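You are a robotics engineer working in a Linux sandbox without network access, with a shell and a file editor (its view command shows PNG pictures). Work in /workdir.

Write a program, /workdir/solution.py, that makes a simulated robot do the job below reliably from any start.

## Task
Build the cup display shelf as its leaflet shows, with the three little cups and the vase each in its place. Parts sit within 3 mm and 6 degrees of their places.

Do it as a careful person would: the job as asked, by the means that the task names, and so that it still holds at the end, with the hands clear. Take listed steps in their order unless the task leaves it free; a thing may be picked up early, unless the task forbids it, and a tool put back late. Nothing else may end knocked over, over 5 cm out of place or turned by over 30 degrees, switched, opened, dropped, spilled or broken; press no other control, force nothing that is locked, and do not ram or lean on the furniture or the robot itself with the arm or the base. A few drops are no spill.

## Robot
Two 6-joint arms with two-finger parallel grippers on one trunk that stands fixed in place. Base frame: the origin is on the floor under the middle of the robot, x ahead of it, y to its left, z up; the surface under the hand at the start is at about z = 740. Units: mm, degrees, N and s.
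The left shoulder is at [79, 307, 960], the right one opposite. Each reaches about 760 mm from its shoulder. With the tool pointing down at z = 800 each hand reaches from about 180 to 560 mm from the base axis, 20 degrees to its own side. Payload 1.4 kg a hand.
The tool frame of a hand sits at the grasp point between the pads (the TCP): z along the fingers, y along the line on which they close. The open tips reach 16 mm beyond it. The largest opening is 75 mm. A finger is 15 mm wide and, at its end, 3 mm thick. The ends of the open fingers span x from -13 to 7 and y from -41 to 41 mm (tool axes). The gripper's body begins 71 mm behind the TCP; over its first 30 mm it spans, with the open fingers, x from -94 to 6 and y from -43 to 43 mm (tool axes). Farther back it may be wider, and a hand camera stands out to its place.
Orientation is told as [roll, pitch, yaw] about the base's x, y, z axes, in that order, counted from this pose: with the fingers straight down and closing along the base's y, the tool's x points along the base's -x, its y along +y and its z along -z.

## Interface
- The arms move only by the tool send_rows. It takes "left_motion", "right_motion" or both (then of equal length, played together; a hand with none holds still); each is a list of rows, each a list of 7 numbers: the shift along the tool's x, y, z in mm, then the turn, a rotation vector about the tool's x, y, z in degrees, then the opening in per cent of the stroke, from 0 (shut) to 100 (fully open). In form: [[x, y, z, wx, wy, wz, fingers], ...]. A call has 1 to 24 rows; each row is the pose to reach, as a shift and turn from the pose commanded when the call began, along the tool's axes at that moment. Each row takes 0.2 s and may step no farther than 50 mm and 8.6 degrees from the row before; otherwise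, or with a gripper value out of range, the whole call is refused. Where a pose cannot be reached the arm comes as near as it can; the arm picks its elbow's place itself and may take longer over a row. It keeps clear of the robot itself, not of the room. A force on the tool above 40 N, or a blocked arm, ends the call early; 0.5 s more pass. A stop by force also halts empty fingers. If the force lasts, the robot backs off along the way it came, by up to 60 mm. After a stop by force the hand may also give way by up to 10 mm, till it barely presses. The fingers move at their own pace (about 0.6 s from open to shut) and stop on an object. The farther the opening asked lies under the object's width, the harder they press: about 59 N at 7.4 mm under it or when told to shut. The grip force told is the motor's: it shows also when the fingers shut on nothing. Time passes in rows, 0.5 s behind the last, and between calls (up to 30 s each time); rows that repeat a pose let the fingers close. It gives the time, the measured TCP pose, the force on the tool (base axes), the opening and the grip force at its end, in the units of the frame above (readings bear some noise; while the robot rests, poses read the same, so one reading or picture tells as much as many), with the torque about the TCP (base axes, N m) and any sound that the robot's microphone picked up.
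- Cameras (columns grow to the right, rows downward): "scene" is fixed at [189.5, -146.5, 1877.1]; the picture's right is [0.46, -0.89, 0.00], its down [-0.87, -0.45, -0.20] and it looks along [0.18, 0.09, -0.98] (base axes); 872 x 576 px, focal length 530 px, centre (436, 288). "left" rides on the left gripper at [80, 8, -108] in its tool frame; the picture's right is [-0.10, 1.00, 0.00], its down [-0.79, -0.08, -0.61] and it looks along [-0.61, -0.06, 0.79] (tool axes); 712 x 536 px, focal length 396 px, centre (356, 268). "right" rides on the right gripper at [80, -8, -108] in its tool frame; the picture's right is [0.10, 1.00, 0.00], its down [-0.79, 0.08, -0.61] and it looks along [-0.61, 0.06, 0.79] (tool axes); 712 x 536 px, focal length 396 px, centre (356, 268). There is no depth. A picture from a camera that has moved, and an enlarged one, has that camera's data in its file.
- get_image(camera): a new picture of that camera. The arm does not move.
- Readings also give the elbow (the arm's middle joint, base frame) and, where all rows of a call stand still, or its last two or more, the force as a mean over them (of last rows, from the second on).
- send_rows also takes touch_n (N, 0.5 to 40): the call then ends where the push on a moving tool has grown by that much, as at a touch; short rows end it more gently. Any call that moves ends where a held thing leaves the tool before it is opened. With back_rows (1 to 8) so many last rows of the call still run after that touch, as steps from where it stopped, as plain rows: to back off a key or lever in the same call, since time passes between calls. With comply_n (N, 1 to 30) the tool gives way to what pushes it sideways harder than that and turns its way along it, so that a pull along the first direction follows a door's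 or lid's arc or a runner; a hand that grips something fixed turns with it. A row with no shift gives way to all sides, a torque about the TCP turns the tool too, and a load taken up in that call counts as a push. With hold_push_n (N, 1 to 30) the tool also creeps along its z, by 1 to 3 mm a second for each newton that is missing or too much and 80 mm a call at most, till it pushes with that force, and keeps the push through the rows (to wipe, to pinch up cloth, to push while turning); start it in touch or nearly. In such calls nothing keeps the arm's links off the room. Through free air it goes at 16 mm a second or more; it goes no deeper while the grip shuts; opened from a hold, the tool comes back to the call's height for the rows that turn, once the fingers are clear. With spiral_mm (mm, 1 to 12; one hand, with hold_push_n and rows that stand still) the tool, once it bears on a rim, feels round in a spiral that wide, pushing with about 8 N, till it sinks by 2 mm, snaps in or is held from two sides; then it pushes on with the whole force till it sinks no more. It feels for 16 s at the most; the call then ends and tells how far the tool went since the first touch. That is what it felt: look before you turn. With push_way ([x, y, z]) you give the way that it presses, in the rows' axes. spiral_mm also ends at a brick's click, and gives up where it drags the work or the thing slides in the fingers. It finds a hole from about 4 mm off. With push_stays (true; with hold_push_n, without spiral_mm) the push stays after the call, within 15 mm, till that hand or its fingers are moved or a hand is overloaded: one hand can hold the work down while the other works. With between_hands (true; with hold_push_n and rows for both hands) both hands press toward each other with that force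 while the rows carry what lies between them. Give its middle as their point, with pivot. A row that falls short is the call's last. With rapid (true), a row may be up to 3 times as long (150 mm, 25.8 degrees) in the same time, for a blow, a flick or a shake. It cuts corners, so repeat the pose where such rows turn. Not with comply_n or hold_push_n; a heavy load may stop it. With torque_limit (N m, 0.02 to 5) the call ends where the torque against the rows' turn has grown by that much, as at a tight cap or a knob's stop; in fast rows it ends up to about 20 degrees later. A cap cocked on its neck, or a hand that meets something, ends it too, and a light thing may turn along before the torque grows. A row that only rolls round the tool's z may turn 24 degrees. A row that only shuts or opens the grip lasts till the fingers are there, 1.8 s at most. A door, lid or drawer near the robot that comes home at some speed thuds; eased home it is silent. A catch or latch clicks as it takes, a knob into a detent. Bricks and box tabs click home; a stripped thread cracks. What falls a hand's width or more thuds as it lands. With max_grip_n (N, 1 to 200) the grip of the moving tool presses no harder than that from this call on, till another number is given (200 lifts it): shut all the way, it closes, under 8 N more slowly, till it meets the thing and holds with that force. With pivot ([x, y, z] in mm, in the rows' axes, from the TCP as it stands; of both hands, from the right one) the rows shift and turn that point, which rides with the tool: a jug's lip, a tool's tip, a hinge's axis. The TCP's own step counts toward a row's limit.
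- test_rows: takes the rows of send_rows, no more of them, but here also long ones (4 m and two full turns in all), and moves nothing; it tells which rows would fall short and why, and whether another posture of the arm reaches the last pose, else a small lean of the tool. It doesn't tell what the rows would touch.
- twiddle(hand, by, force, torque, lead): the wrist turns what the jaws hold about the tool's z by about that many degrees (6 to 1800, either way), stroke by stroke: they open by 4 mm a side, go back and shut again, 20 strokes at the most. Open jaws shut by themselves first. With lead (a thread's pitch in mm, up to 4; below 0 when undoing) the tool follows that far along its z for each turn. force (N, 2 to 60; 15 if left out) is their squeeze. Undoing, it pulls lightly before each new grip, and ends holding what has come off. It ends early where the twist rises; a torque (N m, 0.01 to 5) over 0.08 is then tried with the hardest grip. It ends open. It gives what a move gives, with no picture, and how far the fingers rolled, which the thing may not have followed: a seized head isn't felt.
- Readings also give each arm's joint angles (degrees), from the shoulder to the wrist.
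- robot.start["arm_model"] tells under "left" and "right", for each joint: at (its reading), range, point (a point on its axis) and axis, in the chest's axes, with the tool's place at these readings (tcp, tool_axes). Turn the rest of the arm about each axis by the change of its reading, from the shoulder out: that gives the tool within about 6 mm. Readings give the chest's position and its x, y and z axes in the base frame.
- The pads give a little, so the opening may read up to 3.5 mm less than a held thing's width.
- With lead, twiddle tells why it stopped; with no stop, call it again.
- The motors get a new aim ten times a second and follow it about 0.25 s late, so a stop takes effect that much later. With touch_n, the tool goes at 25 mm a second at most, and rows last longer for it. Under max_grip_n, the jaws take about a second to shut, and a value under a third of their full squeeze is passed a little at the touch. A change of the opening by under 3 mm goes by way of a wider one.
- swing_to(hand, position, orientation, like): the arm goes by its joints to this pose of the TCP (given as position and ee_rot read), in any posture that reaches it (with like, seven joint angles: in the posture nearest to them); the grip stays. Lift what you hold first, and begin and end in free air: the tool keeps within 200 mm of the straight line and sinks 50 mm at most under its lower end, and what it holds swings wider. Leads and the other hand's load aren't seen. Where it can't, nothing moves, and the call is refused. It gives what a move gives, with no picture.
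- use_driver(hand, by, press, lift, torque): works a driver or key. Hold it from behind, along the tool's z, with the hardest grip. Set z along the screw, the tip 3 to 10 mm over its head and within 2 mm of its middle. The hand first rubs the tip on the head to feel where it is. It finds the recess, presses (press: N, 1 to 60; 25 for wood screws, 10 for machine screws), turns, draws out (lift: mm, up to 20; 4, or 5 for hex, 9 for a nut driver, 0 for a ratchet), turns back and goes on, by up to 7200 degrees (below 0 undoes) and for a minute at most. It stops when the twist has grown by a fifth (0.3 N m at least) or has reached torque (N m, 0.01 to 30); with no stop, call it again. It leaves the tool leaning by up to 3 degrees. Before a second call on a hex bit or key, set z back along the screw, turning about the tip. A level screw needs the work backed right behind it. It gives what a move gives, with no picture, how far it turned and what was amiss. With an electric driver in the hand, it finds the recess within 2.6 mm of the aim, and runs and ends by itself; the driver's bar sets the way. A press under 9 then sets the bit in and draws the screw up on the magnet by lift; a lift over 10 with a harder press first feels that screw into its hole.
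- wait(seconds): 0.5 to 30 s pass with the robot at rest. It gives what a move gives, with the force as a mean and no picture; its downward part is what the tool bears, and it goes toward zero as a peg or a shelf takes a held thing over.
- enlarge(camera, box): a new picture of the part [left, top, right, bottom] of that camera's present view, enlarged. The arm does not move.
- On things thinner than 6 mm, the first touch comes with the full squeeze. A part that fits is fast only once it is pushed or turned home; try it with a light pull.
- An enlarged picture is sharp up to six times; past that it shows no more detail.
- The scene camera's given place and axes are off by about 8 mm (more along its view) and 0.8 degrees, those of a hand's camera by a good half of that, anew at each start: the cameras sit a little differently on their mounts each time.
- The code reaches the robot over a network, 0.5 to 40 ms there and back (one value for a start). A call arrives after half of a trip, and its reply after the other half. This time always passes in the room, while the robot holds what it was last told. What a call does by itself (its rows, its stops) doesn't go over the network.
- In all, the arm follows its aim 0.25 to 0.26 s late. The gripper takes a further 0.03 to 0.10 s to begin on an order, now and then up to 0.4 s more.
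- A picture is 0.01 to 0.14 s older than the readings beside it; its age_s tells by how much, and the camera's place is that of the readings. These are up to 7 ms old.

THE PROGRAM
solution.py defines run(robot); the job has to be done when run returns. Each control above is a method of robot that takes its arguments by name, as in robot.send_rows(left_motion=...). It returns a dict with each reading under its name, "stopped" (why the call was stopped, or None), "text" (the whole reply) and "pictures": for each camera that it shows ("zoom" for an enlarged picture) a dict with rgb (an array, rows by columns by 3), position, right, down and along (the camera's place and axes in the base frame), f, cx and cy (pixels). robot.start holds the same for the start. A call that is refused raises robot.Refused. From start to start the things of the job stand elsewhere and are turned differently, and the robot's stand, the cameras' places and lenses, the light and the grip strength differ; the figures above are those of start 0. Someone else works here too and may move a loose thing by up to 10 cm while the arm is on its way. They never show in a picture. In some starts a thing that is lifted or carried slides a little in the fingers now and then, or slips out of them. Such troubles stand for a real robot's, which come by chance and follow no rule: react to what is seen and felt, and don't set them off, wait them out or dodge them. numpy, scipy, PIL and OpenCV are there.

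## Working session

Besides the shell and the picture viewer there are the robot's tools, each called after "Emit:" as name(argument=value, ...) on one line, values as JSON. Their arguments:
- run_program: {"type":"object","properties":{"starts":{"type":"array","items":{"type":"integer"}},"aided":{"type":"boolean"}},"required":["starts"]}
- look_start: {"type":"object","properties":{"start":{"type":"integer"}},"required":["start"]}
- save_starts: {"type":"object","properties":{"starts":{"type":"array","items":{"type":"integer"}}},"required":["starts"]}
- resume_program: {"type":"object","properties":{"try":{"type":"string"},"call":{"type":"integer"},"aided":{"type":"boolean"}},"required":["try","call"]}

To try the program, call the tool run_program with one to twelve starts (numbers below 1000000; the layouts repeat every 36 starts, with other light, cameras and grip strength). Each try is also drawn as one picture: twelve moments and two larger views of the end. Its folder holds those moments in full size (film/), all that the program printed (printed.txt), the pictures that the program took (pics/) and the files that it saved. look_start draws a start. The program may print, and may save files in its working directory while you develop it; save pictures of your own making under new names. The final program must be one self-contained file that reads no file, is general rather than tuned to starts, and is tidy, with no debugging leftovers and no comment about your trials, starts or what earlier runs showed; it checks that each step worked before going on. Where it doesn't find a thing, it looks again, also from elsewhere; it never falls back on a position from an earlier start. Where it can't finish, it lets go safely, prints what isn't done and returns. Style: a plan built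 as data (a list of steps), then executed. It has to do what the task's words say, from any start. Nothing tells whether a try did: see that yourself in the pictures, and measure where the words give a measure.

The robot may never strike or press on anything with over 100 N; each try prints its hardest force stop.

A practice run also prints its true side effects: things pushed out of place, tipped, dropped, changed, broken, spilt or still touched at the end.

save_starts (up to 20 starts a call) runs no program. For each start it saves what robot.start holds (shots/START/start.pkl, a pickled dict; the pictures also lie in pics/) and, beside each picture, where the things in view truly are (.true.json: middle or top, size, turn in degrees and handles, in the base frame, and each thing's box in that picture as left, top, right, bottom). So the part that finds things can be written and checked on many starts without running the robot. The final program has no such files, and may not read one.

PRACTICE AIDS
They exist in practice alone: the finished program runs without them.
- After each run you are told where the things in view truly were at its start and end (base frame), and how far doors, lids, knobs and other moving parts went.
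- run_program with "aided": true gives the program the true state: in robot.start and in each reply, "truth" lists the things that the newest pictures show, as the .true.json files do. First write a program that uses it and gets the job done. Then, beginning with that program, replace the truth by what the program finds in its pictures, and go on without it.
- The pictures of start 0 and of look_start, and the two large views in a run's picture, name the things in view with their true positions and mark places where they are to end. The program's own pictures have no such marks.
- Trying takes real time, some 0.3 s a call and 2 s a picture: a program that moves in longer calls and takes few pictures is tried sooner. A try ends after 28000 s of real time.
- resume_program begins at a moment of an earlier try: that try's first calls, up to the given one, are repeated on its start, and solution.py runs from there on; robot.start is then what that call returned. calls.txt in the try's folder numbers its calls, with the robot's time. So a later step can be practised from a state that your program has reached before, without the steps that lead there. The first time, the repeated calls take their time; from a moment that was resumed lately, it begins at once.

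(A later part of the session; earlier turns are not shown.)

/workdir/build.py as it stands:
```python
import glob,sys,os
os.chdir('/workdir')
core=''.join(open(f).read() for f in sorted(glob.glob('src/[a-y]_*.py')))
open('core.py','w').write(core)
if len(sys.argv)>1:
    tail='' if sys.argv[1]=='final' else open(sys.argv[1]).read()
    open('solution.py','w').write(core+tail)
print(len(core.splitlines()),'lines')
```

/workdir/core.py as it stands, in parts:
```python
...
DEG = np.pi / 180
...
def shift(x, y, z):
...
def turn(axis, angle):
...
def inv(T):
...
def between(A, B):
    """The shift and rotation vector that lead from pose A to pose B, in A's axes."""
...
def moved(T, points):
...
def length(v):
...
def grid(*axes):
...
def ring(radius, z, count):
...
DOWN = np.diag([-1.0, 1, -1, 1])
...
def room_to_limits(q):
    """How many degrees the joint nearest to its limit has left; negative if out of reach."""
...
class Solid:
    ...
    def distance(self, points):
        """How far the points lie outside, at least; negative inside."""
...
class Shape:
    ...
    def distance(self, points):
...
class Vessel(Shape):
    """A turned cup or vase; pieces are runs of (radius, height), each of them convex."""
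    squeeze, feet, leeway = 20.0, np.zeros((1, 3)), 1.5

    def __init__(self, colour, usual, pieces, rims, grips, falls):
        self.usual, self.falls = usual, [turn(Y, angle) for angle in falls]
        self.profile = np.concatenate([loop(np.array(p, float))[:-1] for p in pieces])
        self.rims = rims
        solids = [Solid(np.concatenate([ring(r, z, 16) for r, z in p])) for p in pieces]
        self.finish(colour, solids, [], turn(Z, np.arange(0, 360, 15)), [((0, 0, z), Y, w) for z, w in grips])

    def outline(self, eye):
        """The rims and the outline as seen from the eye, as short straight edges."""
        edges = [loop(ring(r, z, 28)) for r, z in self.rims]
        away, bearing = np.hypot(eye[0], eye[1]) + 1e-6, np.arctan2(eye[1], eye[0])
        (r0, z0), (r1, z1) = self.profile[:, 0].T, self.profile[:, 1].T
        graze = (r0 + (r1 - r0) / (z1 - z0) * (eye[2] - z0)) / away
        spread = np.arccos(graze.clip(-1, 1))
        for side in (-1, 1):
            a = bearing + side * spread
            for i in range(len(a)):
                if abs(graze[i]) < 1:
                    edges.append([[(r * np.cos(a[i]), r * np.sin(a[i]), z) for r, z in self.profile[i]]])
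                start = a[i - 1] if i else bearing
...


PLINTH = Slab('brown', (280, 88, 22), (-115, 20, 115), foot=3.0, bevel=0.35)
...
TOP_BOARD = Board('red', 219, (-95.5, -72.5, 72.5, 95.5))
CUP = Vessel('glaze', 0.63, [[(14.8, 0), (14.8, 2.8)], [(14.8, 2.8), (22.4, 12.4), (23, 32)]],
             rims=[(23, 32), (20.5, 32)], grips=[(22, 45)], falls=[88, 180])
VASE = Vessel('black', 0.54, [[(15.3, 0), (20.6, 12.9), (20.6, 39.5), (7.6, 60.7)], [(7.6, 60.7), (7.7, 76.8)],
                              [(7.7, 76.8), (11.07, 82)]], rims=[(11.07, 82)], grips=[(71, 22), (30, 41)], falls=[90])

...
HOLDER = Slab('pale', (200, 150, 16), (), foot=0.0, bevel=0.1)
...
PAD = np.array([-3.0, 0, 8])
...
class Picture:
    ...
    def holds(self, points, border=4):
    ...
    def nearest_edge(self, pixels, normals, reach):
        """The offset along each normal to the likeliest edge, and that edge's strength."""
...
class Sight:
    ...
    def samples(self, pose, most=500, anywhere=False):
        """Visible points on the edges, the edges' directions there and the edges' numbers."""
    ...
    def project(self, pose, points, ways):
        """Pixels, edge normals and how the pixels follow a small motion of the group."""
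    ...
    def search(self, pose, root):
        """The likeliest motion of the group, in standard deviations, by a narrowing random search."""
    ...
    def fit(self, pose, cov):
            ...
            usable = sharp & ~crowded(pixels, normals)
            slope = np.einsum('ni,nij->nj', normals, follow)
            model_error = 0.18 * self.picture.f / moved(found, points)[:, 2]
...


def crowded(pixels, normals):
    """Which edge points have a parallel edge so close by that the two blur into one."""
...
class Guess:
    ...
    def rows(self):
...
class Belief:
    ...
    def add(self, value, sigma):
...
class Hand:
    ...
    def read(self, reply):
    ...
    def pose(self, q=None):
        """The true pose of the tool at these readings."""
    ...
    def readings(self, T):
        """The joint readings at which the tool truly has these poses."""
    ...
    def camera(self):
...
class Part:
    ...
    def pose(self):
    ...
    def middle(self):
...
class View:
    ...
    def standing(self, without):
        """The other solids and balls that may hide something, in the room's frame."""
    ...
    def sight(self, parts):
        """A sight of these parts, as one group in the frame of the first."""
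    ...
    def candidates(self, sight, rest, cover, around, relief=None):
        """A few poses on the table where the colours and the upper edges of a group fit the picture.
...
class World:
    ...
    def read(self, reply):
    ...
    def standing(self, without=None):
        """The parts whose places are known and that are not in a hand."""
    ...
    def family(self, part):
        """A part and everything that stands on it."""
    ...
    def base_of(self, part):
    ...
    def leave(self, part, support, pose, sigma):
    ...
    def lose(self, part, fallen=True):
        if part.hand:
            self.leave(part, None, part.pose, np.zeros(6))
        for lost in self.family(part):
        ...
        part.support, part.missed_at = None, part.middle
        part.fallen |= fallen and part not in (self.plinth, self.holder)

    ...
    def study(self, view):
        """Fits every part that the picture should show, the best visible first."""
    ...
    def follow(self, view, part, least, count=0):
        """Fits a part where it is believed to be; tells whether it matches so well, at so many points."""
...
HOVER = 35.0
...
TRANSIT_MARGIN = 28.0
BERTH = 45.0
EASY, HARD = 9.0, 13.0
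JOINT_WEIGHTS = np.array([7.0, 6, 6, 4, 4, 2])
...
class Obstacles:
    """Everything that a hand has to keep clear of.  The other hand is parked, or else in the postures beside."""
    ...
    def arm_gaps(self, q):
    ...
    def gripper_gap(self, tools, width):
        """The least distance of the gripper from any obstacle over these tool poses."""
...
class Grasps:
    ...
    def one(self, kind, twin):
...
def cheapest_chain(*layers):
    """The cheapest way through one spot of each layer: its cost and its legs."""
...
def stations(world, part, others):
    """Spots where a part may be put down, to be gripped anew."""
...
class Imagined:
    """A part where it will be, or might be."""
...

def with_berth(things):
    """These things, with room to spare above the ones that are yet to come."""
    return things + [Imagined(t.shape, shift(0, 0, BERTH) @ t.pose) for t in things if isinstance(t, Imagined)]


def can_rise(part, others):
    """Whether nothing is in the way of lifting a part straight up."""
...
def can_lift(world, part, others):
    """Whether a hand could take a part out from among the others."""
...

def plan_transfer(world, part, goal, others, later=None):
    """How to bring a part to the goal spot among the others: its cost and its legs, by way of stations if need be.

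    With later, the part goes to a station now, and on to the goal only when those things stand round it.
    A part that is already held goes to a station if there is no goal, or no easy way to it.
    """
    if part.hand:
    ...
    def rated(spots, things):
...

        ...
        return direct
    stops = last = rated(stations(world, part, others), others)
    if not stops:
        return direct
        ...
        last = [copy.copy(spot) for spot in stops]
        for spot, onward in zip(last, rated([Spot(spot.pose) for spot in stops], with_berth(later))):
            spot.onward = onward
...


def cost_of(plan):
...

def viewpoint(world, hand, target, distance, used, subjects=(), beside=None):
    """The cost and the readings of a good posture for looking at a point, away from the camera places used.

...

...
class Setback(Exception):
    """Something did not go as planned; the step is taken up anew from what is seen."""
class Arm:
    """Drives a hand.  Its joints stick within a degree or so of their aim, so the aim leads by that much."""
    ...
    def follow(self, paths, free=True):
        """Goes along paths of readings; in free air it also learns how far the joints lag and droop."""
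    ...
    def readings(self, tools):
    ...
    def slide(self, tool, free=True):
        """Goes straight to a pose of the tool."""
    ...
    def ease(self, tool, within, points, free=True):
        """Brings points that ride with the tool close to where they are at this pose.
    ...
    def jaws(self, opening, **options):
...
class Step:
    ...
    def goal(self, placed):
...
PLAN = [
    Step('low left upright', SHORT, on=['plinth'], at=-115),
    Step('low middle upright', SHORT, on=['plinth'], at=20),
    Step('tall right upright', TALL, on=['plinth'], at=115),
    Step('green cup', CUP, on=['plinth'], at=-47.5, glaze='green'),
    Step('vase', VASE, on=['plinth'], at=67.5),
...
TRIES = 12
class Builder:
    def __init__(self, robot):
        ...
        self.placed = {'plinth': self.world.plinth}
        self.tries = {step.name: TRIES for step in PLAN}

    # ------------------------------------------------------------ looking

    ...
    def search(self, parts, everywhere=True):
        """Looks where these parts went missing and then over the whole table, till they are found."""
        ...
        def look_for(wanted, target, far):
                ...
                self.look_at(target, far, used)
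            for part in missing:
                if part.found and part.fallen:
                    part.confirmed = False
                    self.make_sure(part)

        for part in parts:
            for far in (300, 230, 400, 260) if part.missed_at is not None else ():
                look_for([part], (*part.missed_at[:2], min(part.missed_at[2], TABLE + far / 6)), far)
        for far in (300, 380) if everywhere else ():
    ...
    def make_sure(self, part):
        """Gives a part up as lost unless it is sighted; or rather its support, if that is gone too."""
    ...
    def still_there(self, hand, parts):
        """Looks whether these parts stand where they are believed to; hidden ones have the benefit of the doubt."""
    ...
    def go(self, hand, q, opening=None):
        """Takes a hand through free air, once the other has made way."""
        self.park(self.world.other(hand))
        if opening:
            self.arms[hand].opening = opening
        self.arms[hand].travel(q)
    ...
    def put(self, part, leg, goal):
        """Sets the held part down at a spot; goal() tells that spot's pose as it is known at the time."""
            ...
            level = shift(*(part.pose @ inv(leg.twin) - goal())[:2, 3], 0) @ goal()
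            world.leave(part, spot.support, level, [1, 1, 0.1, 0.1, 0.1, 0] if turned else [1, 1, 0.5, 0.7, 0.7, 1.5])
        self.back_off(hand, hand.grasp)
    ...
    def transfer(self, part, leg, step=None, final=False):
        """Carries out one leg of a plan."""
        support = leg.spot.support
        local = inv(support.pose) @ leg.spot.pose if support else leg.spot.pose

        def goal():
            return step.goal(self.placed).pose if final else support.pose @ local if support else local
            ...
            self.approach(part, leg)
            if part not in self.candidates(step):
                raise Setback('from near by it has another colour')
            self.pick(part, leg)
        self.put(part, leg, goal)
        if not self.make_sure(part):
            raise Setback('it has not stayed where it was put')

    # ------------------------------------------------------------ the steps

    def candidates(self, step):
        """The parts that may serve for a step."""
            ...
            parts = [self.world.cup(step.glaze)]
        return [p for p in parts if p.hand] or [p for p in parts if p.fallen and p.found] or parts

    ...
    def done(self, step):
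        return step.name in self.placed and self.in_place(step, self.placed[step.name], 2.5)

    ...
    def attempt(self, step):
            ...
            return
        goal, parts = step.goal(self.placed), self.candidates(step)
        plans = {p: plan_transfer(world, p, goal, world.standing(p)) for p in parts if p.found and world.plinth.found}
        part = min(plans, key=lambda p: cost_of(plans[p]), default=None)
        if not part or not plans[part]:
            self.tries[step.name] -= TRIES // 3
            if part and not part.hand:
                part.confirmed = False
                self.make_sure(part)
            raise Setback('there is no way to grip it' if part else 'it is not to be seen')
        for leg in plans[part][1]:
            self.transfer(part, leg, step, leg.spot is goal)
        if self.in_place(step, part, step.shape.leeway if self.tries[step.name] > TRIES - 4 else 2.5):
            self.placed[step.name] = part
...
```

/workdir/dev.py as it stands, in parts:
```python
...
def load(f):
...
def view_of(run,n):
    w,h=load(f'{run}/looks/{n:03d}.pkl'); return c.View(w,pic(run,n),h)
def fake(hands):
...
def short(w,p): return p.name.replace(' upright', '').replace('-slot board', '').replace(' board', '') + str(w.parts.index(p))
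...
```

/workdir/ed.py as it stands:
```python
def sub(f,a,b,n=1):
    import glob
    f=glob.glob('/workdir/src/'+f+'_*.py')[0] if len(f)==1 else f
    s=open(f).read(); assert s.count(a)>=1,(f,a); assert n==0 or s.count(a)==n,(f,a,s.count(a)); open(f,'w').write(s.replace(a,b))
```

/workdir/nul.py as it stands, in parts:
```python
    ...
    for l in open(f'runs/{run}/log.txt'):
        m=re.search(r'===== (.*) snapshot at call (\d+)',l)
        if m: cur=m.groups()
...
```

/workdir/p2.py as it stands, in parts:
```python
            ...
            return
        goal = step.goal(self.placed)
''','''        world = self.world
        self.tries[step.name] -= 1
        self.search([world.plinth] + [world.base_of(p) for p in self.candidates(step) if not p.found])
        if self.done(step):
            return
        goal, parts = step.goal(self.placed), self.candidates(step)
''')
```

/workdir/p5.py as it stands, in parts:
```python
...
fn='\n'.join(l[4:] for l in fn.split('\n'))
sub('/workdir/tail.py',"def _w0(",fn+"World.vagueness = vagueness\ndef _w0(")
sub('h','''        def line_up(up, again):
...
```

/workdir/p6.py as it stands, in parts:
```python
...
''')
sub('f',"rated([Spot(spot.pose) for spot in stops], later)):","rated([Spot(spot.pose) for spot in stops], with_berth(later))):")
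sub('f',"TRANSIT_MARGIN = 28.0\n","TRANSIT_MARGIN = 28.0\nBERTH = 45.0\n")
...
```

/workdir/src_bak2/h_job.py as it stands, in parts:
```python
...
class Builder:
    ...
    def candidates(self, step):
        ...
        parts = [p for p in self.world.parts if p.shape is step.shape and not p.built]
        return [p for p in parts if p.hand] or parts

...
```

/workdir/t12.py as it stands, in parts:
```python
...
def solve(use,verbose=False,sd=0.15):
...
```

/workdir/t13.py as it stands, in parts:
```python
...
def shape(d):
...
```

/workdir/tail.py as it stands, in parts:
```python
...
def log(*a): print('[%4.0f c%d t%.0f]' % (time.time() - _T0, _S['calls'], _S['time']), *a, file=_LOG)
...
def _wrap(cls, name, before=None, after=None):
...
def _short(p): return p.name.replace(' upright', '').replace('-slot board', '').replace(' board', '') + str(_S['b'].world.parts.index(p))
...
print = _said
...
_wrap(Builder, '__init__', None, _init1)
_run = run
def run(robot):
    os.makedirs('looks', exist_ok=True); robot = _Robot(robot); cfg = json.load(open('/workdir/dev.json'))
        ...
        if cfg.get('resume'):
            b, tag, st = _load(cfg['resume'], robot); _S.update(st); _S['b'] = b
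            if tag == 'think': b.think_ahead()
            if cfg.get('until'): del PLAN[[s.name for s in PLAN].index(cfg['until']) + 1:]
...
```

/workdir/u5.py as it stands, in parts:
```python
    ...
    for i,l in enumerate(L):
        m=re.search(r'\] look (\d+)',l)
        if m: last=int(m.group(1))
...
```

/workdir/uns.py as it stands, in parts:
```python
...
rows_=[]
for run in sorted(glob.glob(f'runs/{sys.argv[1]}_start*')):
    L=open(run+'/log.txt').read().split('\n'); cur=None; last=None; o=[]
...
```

```bash
cd /workdir && pkill -f u7.py; cat > p7.py <<'E'
from ed import sub
sub('f','''def with_berth(things):
    """These things, with room to spare above the ones that are yet to come."""
    return things + [Imagined(t.shape, shift(0, 0, BERTH) @ t.pose) for t in things if isinstance(t, Imagined)]


''','')
sub('f',"with_berth(later))):","later)):")
sub('f',"BERTH = 45.0\n","")
sub('f',"def plan_transfer(world, part, goal, others, later=None):","def plan_transfer(world, part, goal, others, later=None, shun=None):")
sub('f','''    A part that is already held goes to a station if there is no goal, or no easy way to it.
''','''    It only goes to a station if there is no goal, or if it is already held and there is no easy way to the goal.
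    Stations lie well away from the point to shun.
''')
sub('f',"    stops = last = rated(stations(world, part, others), others)\n","    stops = [spot for spot in stations(world, part, others) if shun is None or length(spot.pose[:2, 3] - shun[:2]) > 150]\n    stops = last = rated(stops, others)\n")
sub('f','''    if part.hand:
        return cheapest_chain(start, stops) or direct''','''    if part.hand or not goal:
        return cheapest_chain(start, stops) or direct''')
sub('f','''def viewpoint(''','''def shoving_tool(world, part, way, far):
    """A hand, and the first and last pose of its tool, for a push with shut fingers that moves a part so far."""
    others, corners = world.standing(part), moved(part.pose, part.shape.corners)
    tips = np.r_[part.middle[:2], min(part.middle[2] - 1.5, corners[:, 2].min() + 10)] - np.outer(np.arange(0, 150, 2), way)
    tip = tips[(part.shape.hull.distance(moved(inv(part.pose), tips)) > 14).argmax()]
    lean, roll = grid((5, 20, 35), range(0, 360, 20)).T
    for hand in sorted(world.hands, key=lambda hand: -hand.side * tip[1]):
        reach = tip - hand.shoulder[:3, 3]
        firsts = shift(*tip) @ turn(Z, np.arctan2(reach[1], reach[0]) / DEG) @ turn(Y, -lean) @ turn(Z, roll) @ DOWN @ shift(3, 0, -16)
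        before, beside = Obstacles(world, hand, others + [part]), Obstacles(world, hand, others)
        for first in firsts:
            inward = first @ shift(0, 0, np.linspace(-2 * HOVER, 0, 6))
            along = shift(*np.outer(way, np.linspace(0, far + 10, 8))) @ first
            q = hand.readings(np.r_[inward[[0, -1]], along[-1:], along[-1:] @ shift(0, 0, -2 * HOVER)])
            if (room_to_limits(q).min() > 5 and q[:, 2].min() > -45 and beside.arm_gaps(q).min() > 10
                    and min(before.gripper_gap(inward, 0), beside.gripper_gap(along, 0)) > 2):
                return hand, first, along[-1]
    return None


def plan_shove(world, part):
    """A push that brings a part into the open, and whether it can be lifted then."""
    others, shoves, fallback = world.standing(part), [], None
    level = Obstacles(world, world.hands[0], others)
    level.floor = 0
    for way in ring(1, 0, 18):
        gaps = level.gaps(moved(shift(*np.outer(way, np.linspace(0, 54, 10))) @ part.pose, part.shape.skin)).min(1)
        shoves += [(6 * i - 4 * min(gaps[i], 30) + 20 * way[0], way, 6 * i) for i in (5, 9) if gaps[1:i].min() > min(gaps[0] - 1, 6)]
    for _, way, far in sorted(shoves, key=cost_of):
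        frees = can_lift(world, Imagined(part.shape, shift(*far * way) @ part.pose), others)
        shove = shoving_tool(world, part, way, far) if frees or not fallback else None
        if shove and frees:
            return shove, True
        fallback = fallback or shove
    return fallback, False


def viewpoint(''')
sub('h','''    # ------------------------------------------------------------ the steps
''','''    def shove(self, part, hand, first, last):
        """Pushes a part along with the shut fingers."""
        arm = self.arms[hand]
        self.go(hand, arm.readings(first @ shift(0, 0, -2 * HOVER)), 0)
        if self.still_there(hand, [part]):
            arm.slide(first @ shift(0, 0, -12))
            arm.ease(first, 1.5, PAD[None], free=False)
            arm.slide(last, free=False)
            arm.slide(hand.pose() @ shift(0, 0, -2 * HOVER), free=False)
            part.guess.value = last @ inv(first) @ part.pose
            self.world.lose(part)

    def make_way(self, step, part, goal):
        """Frees a part that cannot be gripped.

        A loose thing next to it is put aside, or the part is shoved into the open; failing that, a part of
        the shelf is taken off for as long as it takes to fetch this one.
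        """
        world, others = self.world, self.world.standing(part)
        shove, frees = (None, False) if part.support else plan_shove(world, part)
        near = [p for p in others if p.shape.grips and length(p.middle - part.middle) < 260]
        for blocker in sorted(near, key=lambda p: (p in self.placed.values(), length(p.middle - part.middle))):
            built_in, rest = blocker in self.placed.values(), [p for p in others if p is not blocker]
            if built_in and frees:
                break
            aside = can_lift(world, part, rest) and plan_transfer(world, blocker, None, rest + [part], shun=part.middle)
            if aside:
                later = rest + [Imagined(blocker.shape, blocker.pose)]
                self.transfer(blocker, aside[1][0])
                early = built_in and plan_transfer(world, part, goal, world.standing(part), later + [blocker])
                if early:
                    self.transfer(part, early[1][0])
                return
        if shove:
            self.shove(part, *shove)

    # ------------------------------------------------------------ the steps
''')
sub('h',"            if part not in self.candidates(step):","            if step and part not in self.candidates(step):")
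sub('h',"        if opening:\n","        if opening is not None:\n")
sub('h',"return [p for p in parts if p.hand] or [p for p in parts if p.fallen and p.found] or parts","return [p for p in parts if p.hand] or parts")
sub('h','''        goal, parts = step.goal(self.placed), self.candidates(step)
        plans = {p: plan_transfer(world, p, goal, world.standing(p)) for p in parts if p.found and world.plinth.found}
        part = min(plans, key=lambda p: cost_of(plans[p]), default=None)
        if not part or not plans[part]:
            self.tries[step.name] -= TRIES // 3
            if part and not part.hand:
                part.confirmed = False
                self.make_sure(part)
            raise Setback('there is no way to grip it' if part else 'it is not to be seen')
''','''        goal = step.goal(self.placed)
        plans = {p: plan_transfer(world, p, goal, world.standing(p)) for p in self.candidates(step) if p.found}
        if not plans or not world.plinth.found:
            self.tries[step.name] -= TRIES // 3
            raise Setback('it is not to be seen')
        part = min(plans, key=lambda p: (cost_of(plans[p]) - HARD * p.fallen, not p.fallen))
        if not plans[part]:
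            part.confirmed = bool(part.hand)
            if not part.hand and self.make_sure(part) and not can_lift(world, part, world.standing(part)):
                self.make_way(step, part, goal)
            raise Setback('there is no way to grip it as it lies')
''')
sub('h',"def make_way(self, step, part, goal):","def make_way(self, part, goal):")
sub('h',"self.make_way(step, part, goal)","self.make_way(part, goal)")
sub('h','''            for part in missing:
                if part.found and part.fallen:
                    part.confirmed = False
                    self.make_sure(part)
''','''            for part in missing:
                if part.found and part.fallen:
                    part.confirmed = False
                    self.make_sure(part)
                part.fallen |= not part.found and not part.support and bool(part.shape.grips)
''')
sub('h','''            for part in parts:
                part.fallen |= not part.found and not part.support and part.shape not in (PLINTH, HOLDER)
''','')
sub('e',"part.fallen |= fallen and part not in (self.plinth, self.holder)","part.fallen |= fallen and bool(part.shape.grips)")
E
python p7.py && python build.py && cat > u8.py <<'E'
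from dev import *
from core import *
import sys,time
for f in sys.argv[1:]:
    b,tag,st=load(f); w=b.world
    step=next(s for s in PLAN if s.name==tag); part=[p for p in b.candidates(step) if p.found and not can_lift(w,p,w.standing(p))][0]
    t=time.time(); s,fr=plan_shove(w,part); print(short(w,part),part.middle,fr,s and (s[0].name,s[1][:3,3],s[2][:3,3],s[1][:3,2],s[0].readings(s[1])),'%.0fs'%(time.time()-t))
    def tr(p,leg,*a): print('transfer',short(w,p),leg.hand.name,leg.spot.pose[:3,3]); p.guess.value=leg.spot.pose
    b.transfer=tr; b.shove=lambda *a:print('shove'); t=time.time(); b.make_way(part,step.goal(b.placed)); print('%.0fs'%(time.time()-t))
E
OMP_NUM_THREADS=1 python u8.py runs/018_start13/snap_405.pkl runs/018_start2/snap_671.pkl; grep -n -B6 -A6 "SAID vase" runs/018_start10/log.txt | grep -v "ease\|jaws" | sed -E 's/^[0-9]+.\[ *[0-9]+ (c[0-9]+) t[0-9]+\]/\1/; s/dq.*//' | cut -c1-140
```

```text
2333 lines
three3 [601.85 -22.51 746.  ] True ('right', array([ 612.52, -113.85,  759.72]), array([601.4 , -50.82, 759.72]), array([ 0.32,  0.11, -0.94]), array([ 12.77,  63.77, -27.72, -55.53,   1.35, -90.85])) 2s
shove
2s
crest12 [536.17 292.58 746.25] True ('left', array([572.76, 275.98, 760.73]), array([512.62, 297.87, 760.73]), array([ 0.09, -0.  , -1.  ]), array([  3.36,  64.34, -32.86, -33.58,  -2.93,  94.59])) 4s
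shove
5s
c606 look 194 left 5 good short9(0.95 n154 d0.8)
c607 look 195 right 12 good short9(0.63 n91 d0.5) !cup15(0.40 n35 d0.3) !cup16(0.45 n38 d0.3)
c607 ===== vase snapshot at call 607
c609    travel l x2 way 584 err [ 0.1 -0.1  2.2] 0.6deg 
c610    travel r x1 way 166 err [ 0.  -1.2  1.1] 0.3deg 
c611 look 196 right 13 good short9(0.79 n84 d0.2) !cup15(0.53 n57 d0.2)
c611 SAID vase: there is no way to grip it
c611 ===== top board snapshot at call 611
c611 TRANSFER top4 right w56 depth 20 tilt 20>20 [ 291. -328.  740.] -> [419.   9. 952.] GOAL q [-20.  13.  58. -71.  19.  98.] [ 37.  33. -
c613    travel r x2 way 276 err [-0.9  0.8 -0.3] 0.3deg 
c614 look 197 right 2 good top4(0.98 n346 d0.0)
c615    slide r x1 way 34 err [-1.   0.2  0.7] 0.1deg 
c616 look 198 right 1 good top4(0.98 n390 d0.0)
```

```bash
cd /workdir && cat > u9.py <<'E'
from dev import *
from core import *
import sys,os
for run in sorted(glob.glob(f'runs/{sys.argv[1]}_start*')):
    snaps=sorted(glob.glob(run+'/snap_*.pkl'),key=lambda f:int(f.split('_')[-1][:-4])); H={}
    for f in snaps:
        b,tag,st=load(f)
        for s in PLAN:
            if s.name in b.placed:
                o=between(s.goal(b.placed).pose,b.placed[s.name].pose); H.setdefault(s.name,[]).append(o)
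    out=[]
    for s in PLAN:
        h=np.array(H.get(s.name,[np.zeros(6)])); e=length(h[:,:3])
        if e.max()>1.25: out.append('%s %.1f>%.1f>%.1f%s'%(s.name.replace('upright','')[:9],e[0],e.max(),e[-1],h[-1,:3].round(1)))
    print(run[-2:],' | '.join(out))
E
OMP_NUM_THREADS=1 python u9.py 018; python - <<'E'
import json
print([ (t['name'],t['centre']) for t in json.load(open('/workdir/shots/3/pics/000_scene.true.json'))['things'][:2]])
E
```

```text
10 vase 2.0>2.6>2.4[-1.1 -2.   0.7] | blue cup 1.1>1.4>1.4[ 0.3 -1.3  0.2]
12 vase 1.3>1.6>1.5[-0.3  1.5  0.3]
13 
14 vase 0.8>1.9>1.7[ 0.6 -1.5  0.4]
t2 vase 1.3>1.3>1.2[-0.8 -0.8  0.4]
t3 
t6 
t9 green cup 0.7>1.3>1.2[-0.9  0.4  0.8] | vase 1.5>2.5>2.4[-1.1 -2.   0.7]
[('shelf plinth', [381.0, 5.0, 751.0]), ('short upright', [374.0, 362.0, 783.0])]
```

```bash
cd /workdir && cat > ves2.py <<'E'
from dev import *
from core import *
import re,sys
for run in sorted(glob.glob(f'runs/{sys.argv[1]}_start*')):
    L=open(run+'/log.txt').read().split('\n'); cur=None; last=None; tag=None
    bE=load(sorted(glob.glob(run+'/snap_*.pkl'),key=lambda f:int(f.split('_')[-1][:-4]))[-1])[0]
    def off(n,name):
        w,h=load(f'{run}/looks/{n:03d}.pkl'); pl={k:w.parts[bE.world.parts.index(p)] for k,p in bE.placed.items()}
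        s=next(s for s in PLAN if s.name==name); G=s.goal(pl).pose; p=pl[name]; D=inv(G)@p.pose
        return D[:3,3],D[:2,2]/DEG,(inv(G)@p.hand.pose())[:3,:3] if p.hand else None
    for i,l in enumerate(L):
        m=re.search(r'\] look (\d+)',l)
        if m: last=int(m.group(1))
        m=re.search(r'===== (.*) snapshot',l)
        if m: tag=m.group(1)
        if 'TRANSFER' in l: cur=re.search(r'TRANSFER (vase|cup)\w+ (\w+) (w\d+).*tilt \d+>(\d+).*GOAL',l); st=0; n0=0
        if cur and tag in bE.placed:
            if 'jaws 0' in l: st=1
            elif st==1 and 'jaws' in l:
                # state dumped before look last+1 is after leave(); use previous dump + study
                v=view_of(run,last); v.world.study(v); w=v.world; pl={k:w.parts[bE.world.parts.index(p)] for k,p in bE.placed.items()}
                s=next(s for s in PLAN if s.name==tag); G=s.goal(pl).pose; p=pl[tag]; D=inv(G)@p.pose; R=(inv(G)@p.hand.pose())[:3,:3]
                a=off(last+3,tag)[0]; e=between(s.goal(bE.placed).pose,bE.placed[tag].pose)[:3]
                F=re.findall(r'F (\[[^]]*\])',''.join(L[i-6:i]))
                print(run[-2:],tag[:5],cur.group(2)[0],cur.group(3),'t'+cur.group(4),'held',D[:3,3].round(1),'tilt',(D[:2,2]/DEG).round(1),'after',a.round(1),'end',e.round(1),'toolz',R[:2,2].round(1),'x',R[:2,0].round(1)); cur=None
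E
OMP_NUM_THREADS=1 python ves2.py 018 | sed -E 's/ +/ /g; s/\[ /[/g; s/ \]/]/g' | grep -v "white\|green"
```

```text
10 vase r w22 t0 held [0.6 -0.5 -0.1] tilt [-0.7 -0.] after [-2.2 -0.9 0.1] end [-1.1 -2. 0.7] toolz [-0. 0.] x [1. 0.3]
10 vase r w22 t0 held [0.5 0.1 0.] tilt [-0.2 -0.3] after [-2.2 -1. 0.1] end [-1.1 -2. 0.7] toolz [-0. -0.] x [1. 0.3]
10 vase r w22 t0 held [-0.3 -0.1 -0.1] tilt [-0.4 0.1] after [-2. -0.4 0.1] end [-1.1 -2. 0.7] toolz [-0. 0.] x [1. 0.3]
10 vase r w22 t0 held [0.6 -0.6 0.7] tilt [-0.2 0.1] after [-1.5 -1.3 0.1] end [-1.1 -2. 0.7] toolz [-0. 0.] x [1. 0.3]
10 blue r w45 t10 held [0.1 -0.8 0.7] tilt [0.1 0.] after [0.4 -1. 0.] end [0.3 -1.3 0.2] toolz [-0.1 -0.1] x [-0.9 -0.5]
12 vase r w22 t20 held [7.9 0.7 0.4] tilt [-3.7 -0.3] after [5. -0.6 -0.] end [-0.3 1.5 0.3] toolz [0.4 -0.] x [-0.9 -0.]
12 vase r w22 t40 held [0.2 0.5 -0.5] tilt [0. -0.1] after [-0.2 1.3 -0.] end [-0.3 1.5 0.3] toolz [0.2 -0.6] x [0.2 -0.7]
12 blue r w45 t30 held [-0.4 -0.3 1.2] tilt [-0.4 0.] after [0.5 -0.4 0.1] end [0.6 -0.2 -0.] toolz [0.5 -0.] x [-0.9 -0.]
13 vase r w22 t0 held [0.1 0.2 0.3] tilt [0.1 -0.1] after [-0.7 -0. 0.1] end [-0.1 -0.3 0.4] toolz [-0. 0.] x [0.9 0.5]
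13 blue r w45 t20 held [-0.1 -0.8 1.] tilt [-0. 0.2] after [0.6 -1.9 0.] end [-0.1 0.5 0.2] toolz [-0.2 0.3] x [0.5 -0.8]
13 blue l w45 t20 held [0.3 0.8 0.2] tilt [0.1 -0.1] after [-0. 0.6 0.1] end [-0.1 0.5 0.2] toolz [0.2 0.2] x [-0.7 -0.7]
14 vase r w22 t20 held [-0.2 -0.8 -0.1] tilt [0.1 0.3] after [-0.2 -1.9 0.1] end [0.6 -1.5 0.4] toolz [0.3 0.2] x [0.8 0.5]
14 vase r w22 t0 held [0.6 -0.6 0.4] tilt [-0.2 0.1] after [0.2 -0.8 0.1] end [0.6 -1.5 0.4] toolz [-0. -0.] x [0.9 0.5]
14 blue r w45 t10 held [0. 0.2 0.8] tilt [0.1 -0.] after [0.2 -0.1 0.] end [-0. -0.2 0.2] toolz [-0.1 0.1] x [0.5 -0.9]
t2 vase r w22 t0 held [0.3 0.5 1.1] tilt [-0.1 -0.3] after [-1.1 -0.7 0.2] end [-0.8 -0.8 0.4] toolz [-0. -0.] x [0.9 0.5]
t2 blue r w45 t10 held [0.4 -0.1 0.5] tilt [-0.2 -0.2] after [0.4 0.1 0.1] end [0.5 -0.1 0.4] toolz [0.1 0.2] x [0.5 0.9]
t3 vase r w22 t0 held [-0.6 -0.5 1.7] tilt [0.1 -0.] after [-1.3 -0.8 0.1] end [0.5 -0.8 0.4] toolz [0. -0.] x [0.9 0.5]
t3 vase r w22 t0 held [-0.2 -0.4 0.2] tilt [-0.2 0.1] after [-1.6 -0.8 0.1] end [0.5 -0.8 0.4] toolz [-0. 0.] x [0.9 0.5]
t3 vase r w22 t0 held [0.2 -0. 0.5] tilt [-0.1 0.1] after [-0. -0.4 0.2] end [0.5 -0.8 0.4] toolz [0. -0.] x [0.9 0.5]
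t3 blue l w45 t10 held [1.2 1.3 0.2] tilt [-0.4 -0.3] after [0.5 1.6 0.1] end [0.4 -0.2 0.2] toolz [0.2 0.] x [-1. 0.]
t3 blue l w45 t0 held [0.3 -0.3 0.5] tilt [-0.1 -0.1] after [0.3 -0. 0.1] end [0.4 -0.2 0.2] toolz [0. 0.] x [0.9 -0.5]
t6 vase r w22 t10 held [0.3 -0.2 0.5] tilt [-0.2 -0.2] after [-0.6 -0.5 0.2] end [-0.3 -0.7 0.3] toolz [-0.2 -0.1] x [0.9 0.5]
t6 blue r w45 t20 held [0.3 -0.2 -0.1] tilt [0.1 -0.1] after [0.6 -0.8 0.] end [0.6 -1. 0.2] toolz [-0.2 0.2] x [0.7 -0.7]
t9 vase r w22 t0 held [-0. -1.2 0.4] tilt [-0.2 0.1] after [-1. -1.1 0.1] end [-1.1 -2. 0.7] toolz [-0. -0.] x [0.9 0.5]
t9 blue r w45 t10 held [0.5 -0.6 -0.2] tilt [-0.2 0.2] after [0.9 -1.2 0.] end [-0.1 -1. 0.3] toolz [-0.1 0.1] x [0.5 -0.9]
t9 blue l w45 t10 held [0.5 -0.2 0.5] tilt [-0.2 -0.1] after [-0. -0.9 0.1] end [-0.1 -1. 0.3] toolz [0.1 0.1] x [-0.7 -0.7]
```

```bash
cd /workdir && python - <<'E'
import json
print([ {k:t[k] for k in t if k in('name','size','top')} for t in json.load(open('/workdir/shots/3/pics/000_scene.true.json'))['things'] if 'vase' in t['name']])
E
grep -n "look.*vase5" runs/018_start10/log.txt | sed -E 's/^[0-9]+.\[ *[0-9]+ (c[0-9]+) t[0-9]+\]/\1/' | sed -n 2,13p | cut -c1-90
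cat > u10.py <<'E'
from dev import *
from core import *
import sys
run=sys.argv[1]; tiles=[]
for n in map(int,sys.argv[2:]):
    v=view_of(run,n); w=v.world; w.study(v); p=w.parts[5]; T=inv(v.camera()[0])@p.pose
    s=v.sight([p]); pts,wy,_=s.samples(T); uv,nr,_=s.project(T,pts,wy)
    c0=(uv.min(0)+uv.max(0))/2; h=int(np.ptp(uv,axis=0).max()/2+12); k=380/(2*h)
    M=np.array([[k,0,190-k*c0[0]],[0,k,190-k*c0[1]]]); img=cv2.warpAffine((255*(v.picture.rgb/255.)**.6).astype(np.uint8),M,(380,380),flags=cv2.INTER_CUBIC)
    for u in (uv-c0)*k+190: cv2.circle(img,(int(u[0]*16),int(u[1]*16)),14,(255,0,0),-1,cv2.LINE_AA,4)
    tiles.append(img)
cv2.imwrite('m.png',np.hstack(tiles)[...,::-1])
E
```

```text
[{'name': 'little vase', 'size': [42.0, 42.0, 82.0]}]
c22 look 7 right 5 good top4(0.89 n44 d3.3) vase5(0.69 n58 d3.3) cup14(1.00 n72 d3.2) cup1
c168 look 46 right 5 good vase5(0.73 n89 d0.2)
c170 look 47 right 4 good vase5(0.70 n100 d0.1)
c178 look 48 right 4 good vase5(0.75 n95 d1.1)
c181 look 49 right 7 good vase5(0.65 n89 d2.3)
c186 look 50 left 10 good vase5(0.65 n20 d1.1)
c187 look 51 right 6 good !vase5(0.52 n56 d0.7)
c192 look 52 left 10 good vase5(0.84 n19 d1.1)
c193 look 53 right 6 good !vase5(0.47 n58 d0.6)
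c195 look 54 left 10 good vase5(0.74 n19 d0.8)
c196 look 55 right 6 good !vase5(0.37 n49 d0.4)
c199 look 56 right 9 good vase5(0.73 n71 d3.0)
```

```bash
cd /workdir && OMP_NUM_THREADS=1 python u10.py runs/018_start10 47 49 55 56
```

```text
(no output)
```

View /workdir/m.png

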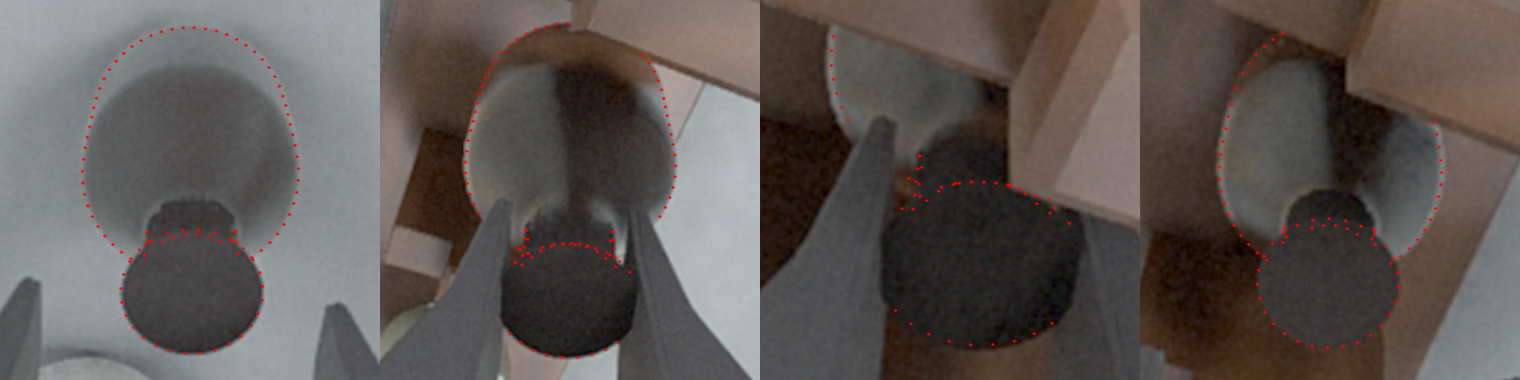

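```bash
cd /workdir && cat > cal4.py <<'E'
from dev import *
from core import *
import core,re,sys,copy
# collect edge offsets of standing vessels, with the camera pose from the other parts
D=[]
for run in sorted(glob.glob('runs/018_start*')):
    bE=load(sorted(glob.glob(run+'/snap_*.pkl'),key=lambda f:int(f.split('_')[-1][:-4]))[-1])[0]
    L=open(run+'/log.txt').read().split('\n'); last=0; lasttr={}
    for l in L:
        m=re.search(r'\] look (\d+)',l)
        if m: last=int(m.group(1))
        m=re.search(r'TRANSFER (vase|cup)(\d+)',l)
        if m: lasttr[int(m.group(2))]=last
    for n in range(min(lasttr.values())+5,last+1,2):
        v=view_of(run,n); w=v.world
        if not v.hand: continue
        ves=[i for i in lasttr if n>lasttr[i]+6 and w.parts[i].support is w.plinth and w.parts[i].found]
        if not ves: continue
        C=v.camera()[0]
        if not any(v.picture.holds(moved(inv(C),w.parts[i].middle[None]))[0] for i in ves): continue
        for p in w.parts:
            if p.shape.profile is None and p.found and not p.hand and w.base_of(p) is w.plinth: w.follow(v,p,0.7,40)
        if sum(p.last_fit.count for p in w.family(w.plinth) if p.last_fit and p.last_fit.good and p.shape.profile is None)<200: continue
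        C=v.camera()[0]
        for i in ves:
            p=w.parts[i]; name=next(k for k,q in bE.placed.items() if q is bE.world.parts[i]) if bE.world.parts[i] in bE.placed.values() else None
            if not name: continue
            st=next(s for s in PLAN if s.name==name); pl={k:w.parts[bE.world.parts.index(q)] for k,q in bE.placed.items()}
            e=between(st.goal(bE.placed).pose,bE.placed[name].pose); G=st.goal(pl).pose@shift(e[0],e[1],0); T=inv(C)@G
            s=v.sight([p]); s.stand=G; sh=copy.copy(p.shape)
            if p.shape is VASE: sh.rims=sh.rims+[(20.6,39.5),(7.7,60.9),(20.6,12.9)]
            s.group=[(sh,np.eye(4))]
            pts,wy,num=s.samples(T)
            if len(pts)<15: continue
            uv,nr,fo=s.project(T,pts,wy); o,stg=v.picture.nearest_edge(uv,nr,2.5); sl=np.einsum('ni,nij->nj',nr,fo)[:,:3]
            eye=inv(T)[:3,3]; el=np.arctan2(eye[2]-40,np.hypot(*eye[:2]))/DEG
            D.append((run[-2:]+name,p.shape is VASE,pts,num,sl,o,stg,crowded(uv,nr),el,T[2,3]))
pickle.dump(D,open('tmp/cal4.pkl','wb')); print(len(D))
E
time OMP_NUM_THREADS=1 python cal4.py
cat > cal5.py <<'E'
import pickle,numpy as np,sys
np.set_printoptions(precision=2,suppress=True,linewidth=200)
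D=pickle.load(open('tmp/cal4.pkl','rb'))
for vase in (True,False):
    S=[d for d in D if d[1]==vase]; keys=sorted({d[0] for d in S}); rows=[];ys=[];ws=[];lab=[]
    nr=4 if vase else 2; zb=[0,3,9,17,27,36,44,52,58,64,75,83] if vase else [0,1,4,9,14,22,29,33]
    names=['ring%d%s'%(i,c) for i in range(nr) for c in 'rz']+['z%d'%z for z in zb[:-1]]; strong=np.zeros((len(names),2))
    for k,_,pts,num,sl,o,st,cr,el,far in S:
        rad=np.c_[pts[:,:2]/np.hypot(*pts[:,:2].T)[:,None],0*o]; sr=(sl*rad).sum(1)
        A=np.zeros((len(o),2*len(keys)+len(names))); j=keys.index(k); A[:,2*j:2*j+2]=sl[:,:2]; b=2*len(keys)
        ring=num//4; isr=ring<nr; zi=np.searchsorted(zb,pts[:,2]+1e-6,'right')-1
        for i in range(len(o)):
            c=2*ring[i] if isr[i] else 2*nr+zi[i]
            A[i,b+c]=sr[i]; strong[c]+=(st[i]>.3,1)
            if isr[i]: A[i,b+c+1]=sl[i,2]
        ok=(st>.3)&~cr; rows.append(A[ok]); ys.append(o[ok]); ws.append(st[ok].clip(0,1))
    A,y,w0=np.concatenate(rows),np.concatenate(ys),np.concatenate(ws); x=np.zeros(A.shape[1])
    for it in range(15):
        r=y-A@x; w=w0/(1+(r/.45)**2); x=np.linalg.solve((A.T*w)@A+.3*np.eye(len(x)),(A.T*w)@y)
    print('vase' if vase else 'cup',len(S),'views')
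    for i,n in enumerate(names):
        m=A[:,b+i]!=0; print('  ',n,'%.2f'%x[b+i],'n',m.sum(),'strong %.2f'%(strong[i,0]/max(strong[i,1],1)),'mad %.2f'%np.median(abs(r[m])) if m.any() else '')
    if vase: print({k:x[2*j:2*j+2].round(1).tolist() for j,k in enumerate(keys)})
E
python cal5.py
```

```text
725
vase 211 views
   ring0r 0.00 n 3364 strong 0.85 mad 0.23
   ring0z 0.40 n 3364 strong 0.00 mad 0.23
   ring1r 0.10 n 1785 strong 0.53 mad 0.64
   ring1z -0.32 n 1785 strong 0.00 mad 0.64
   ring2r -0.01 n 758 strong 0.28 mad 0.63
   ring2z 0.61 n 758 strong 0.00 mad 0.63
   ring3r 0.13 n 1484 strong 0.74 mad 0.40
   ring3z -0.27 n 1484 strong 0.00 mad 0.40
   z0 -0.68 n 727 strong 0.70 mad 0.37
   z3 -0.41 n 204 strong 0.78 mad 0.55
   z9 0.04 n 913 strong 0.85 mad 0.31
   z17 0.17 n 423 strong 0.92 mad 0.32
   z27 0.17 n 342 strong 0.92 mad 0.40
   z36 -0.07 n 1493 strong 0.90 mad 0.54
   z44 0.17 n 402 strong 0.94 mad 0.45
   z52 0.09 n 234 strong 0.66 mad 0.37
   z58 0.13 n 668 strong 0.75 mad 0.40
   z64 0.03 n 703 strong 0.87 mad 0.31
   z75 -0.03 n 475 strong 0.62 mad 0.63
{'10vase': [-0.3, 0.2], '12vase': [0.2, 0.3], '13vase': [-0.4, -0.0], '14vase': [-0.3, 0.2], 't2vase': [-0.2, -0.0], 't3vase': [-0.3, 0.1], 't6vase': [-0.1, 0.1], 't9vase': [-0.1, 0.4]}
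cup 514 views
   ring0r 0.06 n 7262 strong 0.91 mad 0.28
   ring0z 0.22 n 7262 strong 0.00 mad 0.28
   ring1r -0.12 n 6768 strong 0.96 mad 0.28
   ring1z 0.30 n 6768 strong 0.00 mad 0.28
   z0 -0.87 n 1730 strong 0.71 mad 0.30
   z1 0.62 n 144 strong 0.76 mad 0.89
   z4 -0.15 n 287 strong 0.87 mad 0.44
   z9 -0.25 n 3709 strong 0.93 mad 0.25
   z14 0.22 n 1299 strong 0.88 mad 0.33
   z22 0.10 n 1011 strong 0.89 mad 0.39
   z29 0.01 n 451 strong 0.89 mad 0.24
real	1m6.832s
user	1m4.313s
sys	0m1.054s
```

```bash
cd /workdir && cat > p8.py <<'E'
from ed import sub
sub('b','''[[(14.8, 0), (14.8, 2.8)], [(14.8, 2.8), (22.4, 12.4), (23, 32)]],
             rims=[(23, 32), (20.5, 32)]''','''[[(14.3, 0), (14.6, 2.8)], [(14.6, 2.8), (22.35, 12.7), (23.05, 32.25)]],
             rims=[(23.05, 32.25), (20.4, 32.25)]''')
sub('b','''[[(15.3, 0), (20.6, 12.9), (20.6, 39.5), (7.6, 60.7)], [(7.6, 60.7), (7.7, 76.8)],
                              [(7.7, 76.8), (11.07, 82)]], rims=[(11.07, 82)]''','''[[(14.8, 0), (20.75, 12.9), (20.75, 39.5), (7.7, 60.8)], [(7.7, 60.8), (7.7, 77)],
                              [(7.7, 77), (11.07, 82.35)]], rims=[(11.07, 82.35)]''')
sub('b',"20.0, np.zeros((1, 3)), 1.5","20.0, np.zeros((1, 3)), 1.2")
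sub('h','''        self.put(part, leg, goal)
        if not self.make_sure(part):
            raise Setback('it has not stayed where it was put')
''','''        axes, creep = (goal() @ leg.twin @ leg.grasp.pose)[:3, :3], self.creep.get(part.shape, np.zeros(3))
        self.put(part, leg, lambda: shift(*-axes[:2] @ creep, 0) @ goal())
        if not self.make_sure(part):
            raise Setback('it has not stayed where it was put')
        off = (part.pose - goal())[:2, 3]
        if final and not leg.spot.entry and length(off) < 4:
            self.creep[part.shape] = creep + 0.6 * off @ axes[:2]
''')
sub('h','''        """Carries out one leg of a plan."""
''','''        """Carries out one leg of a plan.

        A cup or vase creeps a little as the fingers let go; that is learnt, in the tool's axes, and allowed for.
        """
''')
sub('h',"        self.tries = {step.name: TRIES for step in PLAN}\n","        self.tries = {step.name: TRIES for step in PLAN}\n        self.creep = {}\n")
sub('h',"[1, 1, 0.1, 0.1, 0.1, 0] if turned","[1.5, 1.5, 0.1, 0.1, 0.1, 0] if turned")
sub('h',"step.shape.leeway if self.tries[step.name] > TRIES - 4 else 2.5):","min(step.shape.leeway + 0.2 * (TRIES - 1 - self.tries[step.name]), 2.5)):")
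sub('h',"self.placed[step.name], 2.5)","self.placed[step.name], 2.9)")
sub('h',"if not part.hand and self.make_sure(part) and not can_lift(world, part, world.standing(part)):","loose = not part.hand and self.make_sure(part) and not self.done(step)\n            if loose and not can_lift(world, part, world.standing(part)):")
sub('/workdir/tail.py',"_run = run\n",'''_R = np.random.default_rng(int(os.getcwd().split('start')[-1]) + 1000 * int(os.getcwd().split('/')[-1][:3]) if 'start' in os.getcwd() else 0); _CFG = json.load(open('/workdir/dev.json'))
def _take1(w, x, r, hand, part, grasp):
    _S['fuse'] = None
    if part not in _S.setdefault('dropped', set()) and _R.random() < _CFG.get('drop', 0):
        _S['fuse'] = _R.choice(4, p=[.2, .3, .38, .12]) if part.shape.profile is None else _R.choice(3, p=[.45, .4, .15])
_wrap(World, 'take', None, _take1)
_follow = Arm.follow
def _follow1(arm, paths, free=True):
    part = arm.hand.part
    if part and _S.get('fuse') is not None:
        _S['fuse'] -= 1
        if _S['fuse'] < 0:
            _S['fuse'] = None; _S['dropped'].add(part); path = np.concatenate([paths[0]] + [p[1:] for p in paths[1:]])
            _follow(arm, [path[:_R.integers(2, len(path) + 1)]], False); log('DROP', _short(part), part.middle.round())
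            arm.jaws(min(arm.hand.grasp.width + 8, 75)); arm.jaws(0, max_grip_n=200); arm.jaws(0); log('NOT DROPPED')
    _follow(arm, paths, free)
Arm.follow = _follow1
_wrap(Builder, 'shove', lambda b, part, hand, first, last: log('SHOVE', _short(part), hand.name, first[:3, 3].round(), last[:3, 3].round()))
_wrap(Builder, 'make_way', lambda b, part, goal: log('MAKEWAY', _short(part), part.pose.round(2)[:3].tolist()))
_run = run
''')
sub('/workdir/tail.py',"_S.update(st); _S['b'] = b\n","_S.update(st); _S['b'] = b; b.__dict__.setdefault('creep', {})\n")
E
python p8.py && python build.py && python build.py tail.py && echo '{"resume": "/workdir/runs/018_start2/snap_671.pkl"}' > dev.json
```

```text
2342 lines
2342 lines
```

Emit:
resume_program(try="018_start2", call=671)

```text
start 2: the program ran to its end; ended at 1783 s after 122 calls; force stops 0; side effects: none; picture: runs/019_start2/film.png
truly, at the start (base frame, mm): shelf plinth middle [486.0, -129.0, 751.0], turned -103.0 degrees; short upright middle [465.0, 247.0, 783.0], turned -95.0 degrees; short upright middle [461.0, 198.0, 783.0], turned -95.0 degrees; tall upright middle [545.0, 240.0, 817.0], turned -95.0 degrees; short upright middle [536.0, 141.0, 783.0], turned -95.0 degrees; tall upright middle [540.0, 191.0, 817.0], turned -95.0 degrees; short upright middle [532.0, 91.0, 783.0], turned -95.0 degrees; four-slot board middle [636.0, 2.0, 746.0], turned -97.0 degrees; three-slot board middle [640.0, -205.0, 746.0], turned -102.0 degrees; long top board middle [400.0, -543.0, 746.0], turned 101.0 degrees; end crest middle [368.0, 150.0, 760.0], turned -160.0 degrees; end crest middle [531.0, 284.0, 762.0], turned 46.0 degrees; thimble cup middle [358.0, -253.0, 756.0],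 turned 144.0 degrees; little vase middle [502.0, -415.0, 781.0], turned 34.0 degrees; thimble cup middle [540.0, -495.0, 756.0], turned -105.0 degrees; thimble cup middle [591.0, -347.0, 756.0], turned 37.0 degrees
truly, at the end (base frame, mm): shelf plinth middle [486.0, -129.0, 751.0], turned -103.0 degrees; short upright middle [486.0, -125.0, 856.0], turned -103.0 degrees; short upright middle [481.0, -149.0, 789.0], turned -103.0 degrees; tall upright middle [460.0, -241.0, 823.0], turned -103.0 degrees; short upright middle [472.0, -183.0, 923.0], turned -103.0 degrees; tall upright middle [505.0, -42.0, 890.0], turned -103.0 degrees; short upright middle [511.0, -17.0, 789.0], turned -103.0 degrees; four-slot board middle [496.0, -83.0, 823.0], turned -103.0 degrees; three-slot board middle [473.0, -183.0, 890.0], turned 77.0 degrees; long top board middle [489.0, -112.0, 957.0], turned -103.0 degrees; end crest middle [510.0, -19.0, 972.0], turned 76.0 degrees; end crest middle [407.0, 335.0, 746.0], turned -142.0 degrees; thimble cup middle [497.0, -82.0, 778.0], turned 43.0 degrees; little vase middle [470.0, -194.0, 803.0], turned 61.0 degrees; thimble cup middle [496.0, -83.0, 845.0], turned -49.0 degrees; thimble cup middle [488.0, -113.0, 979.0], turned 54.0 degrees
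right crest: there is no way to grip it as it lies
right crest: there is no way to grip it as it lies
right crest: there is no way to grip it as it lies
right crest: there is no way to grip it as it lies
right crest: there is no way to grip it as it lies
right crest: there is no way to grip it as it lies
right crest: there is no way to grip it as it lies
right crest: there is no way to grip it as it lies
right crest: there is no way to grip it as it lies
right crest: there is no way to grip it as it lies
right crest: there is no way to grip it as it lies
right crest: there is no way to grip it as it lies
```

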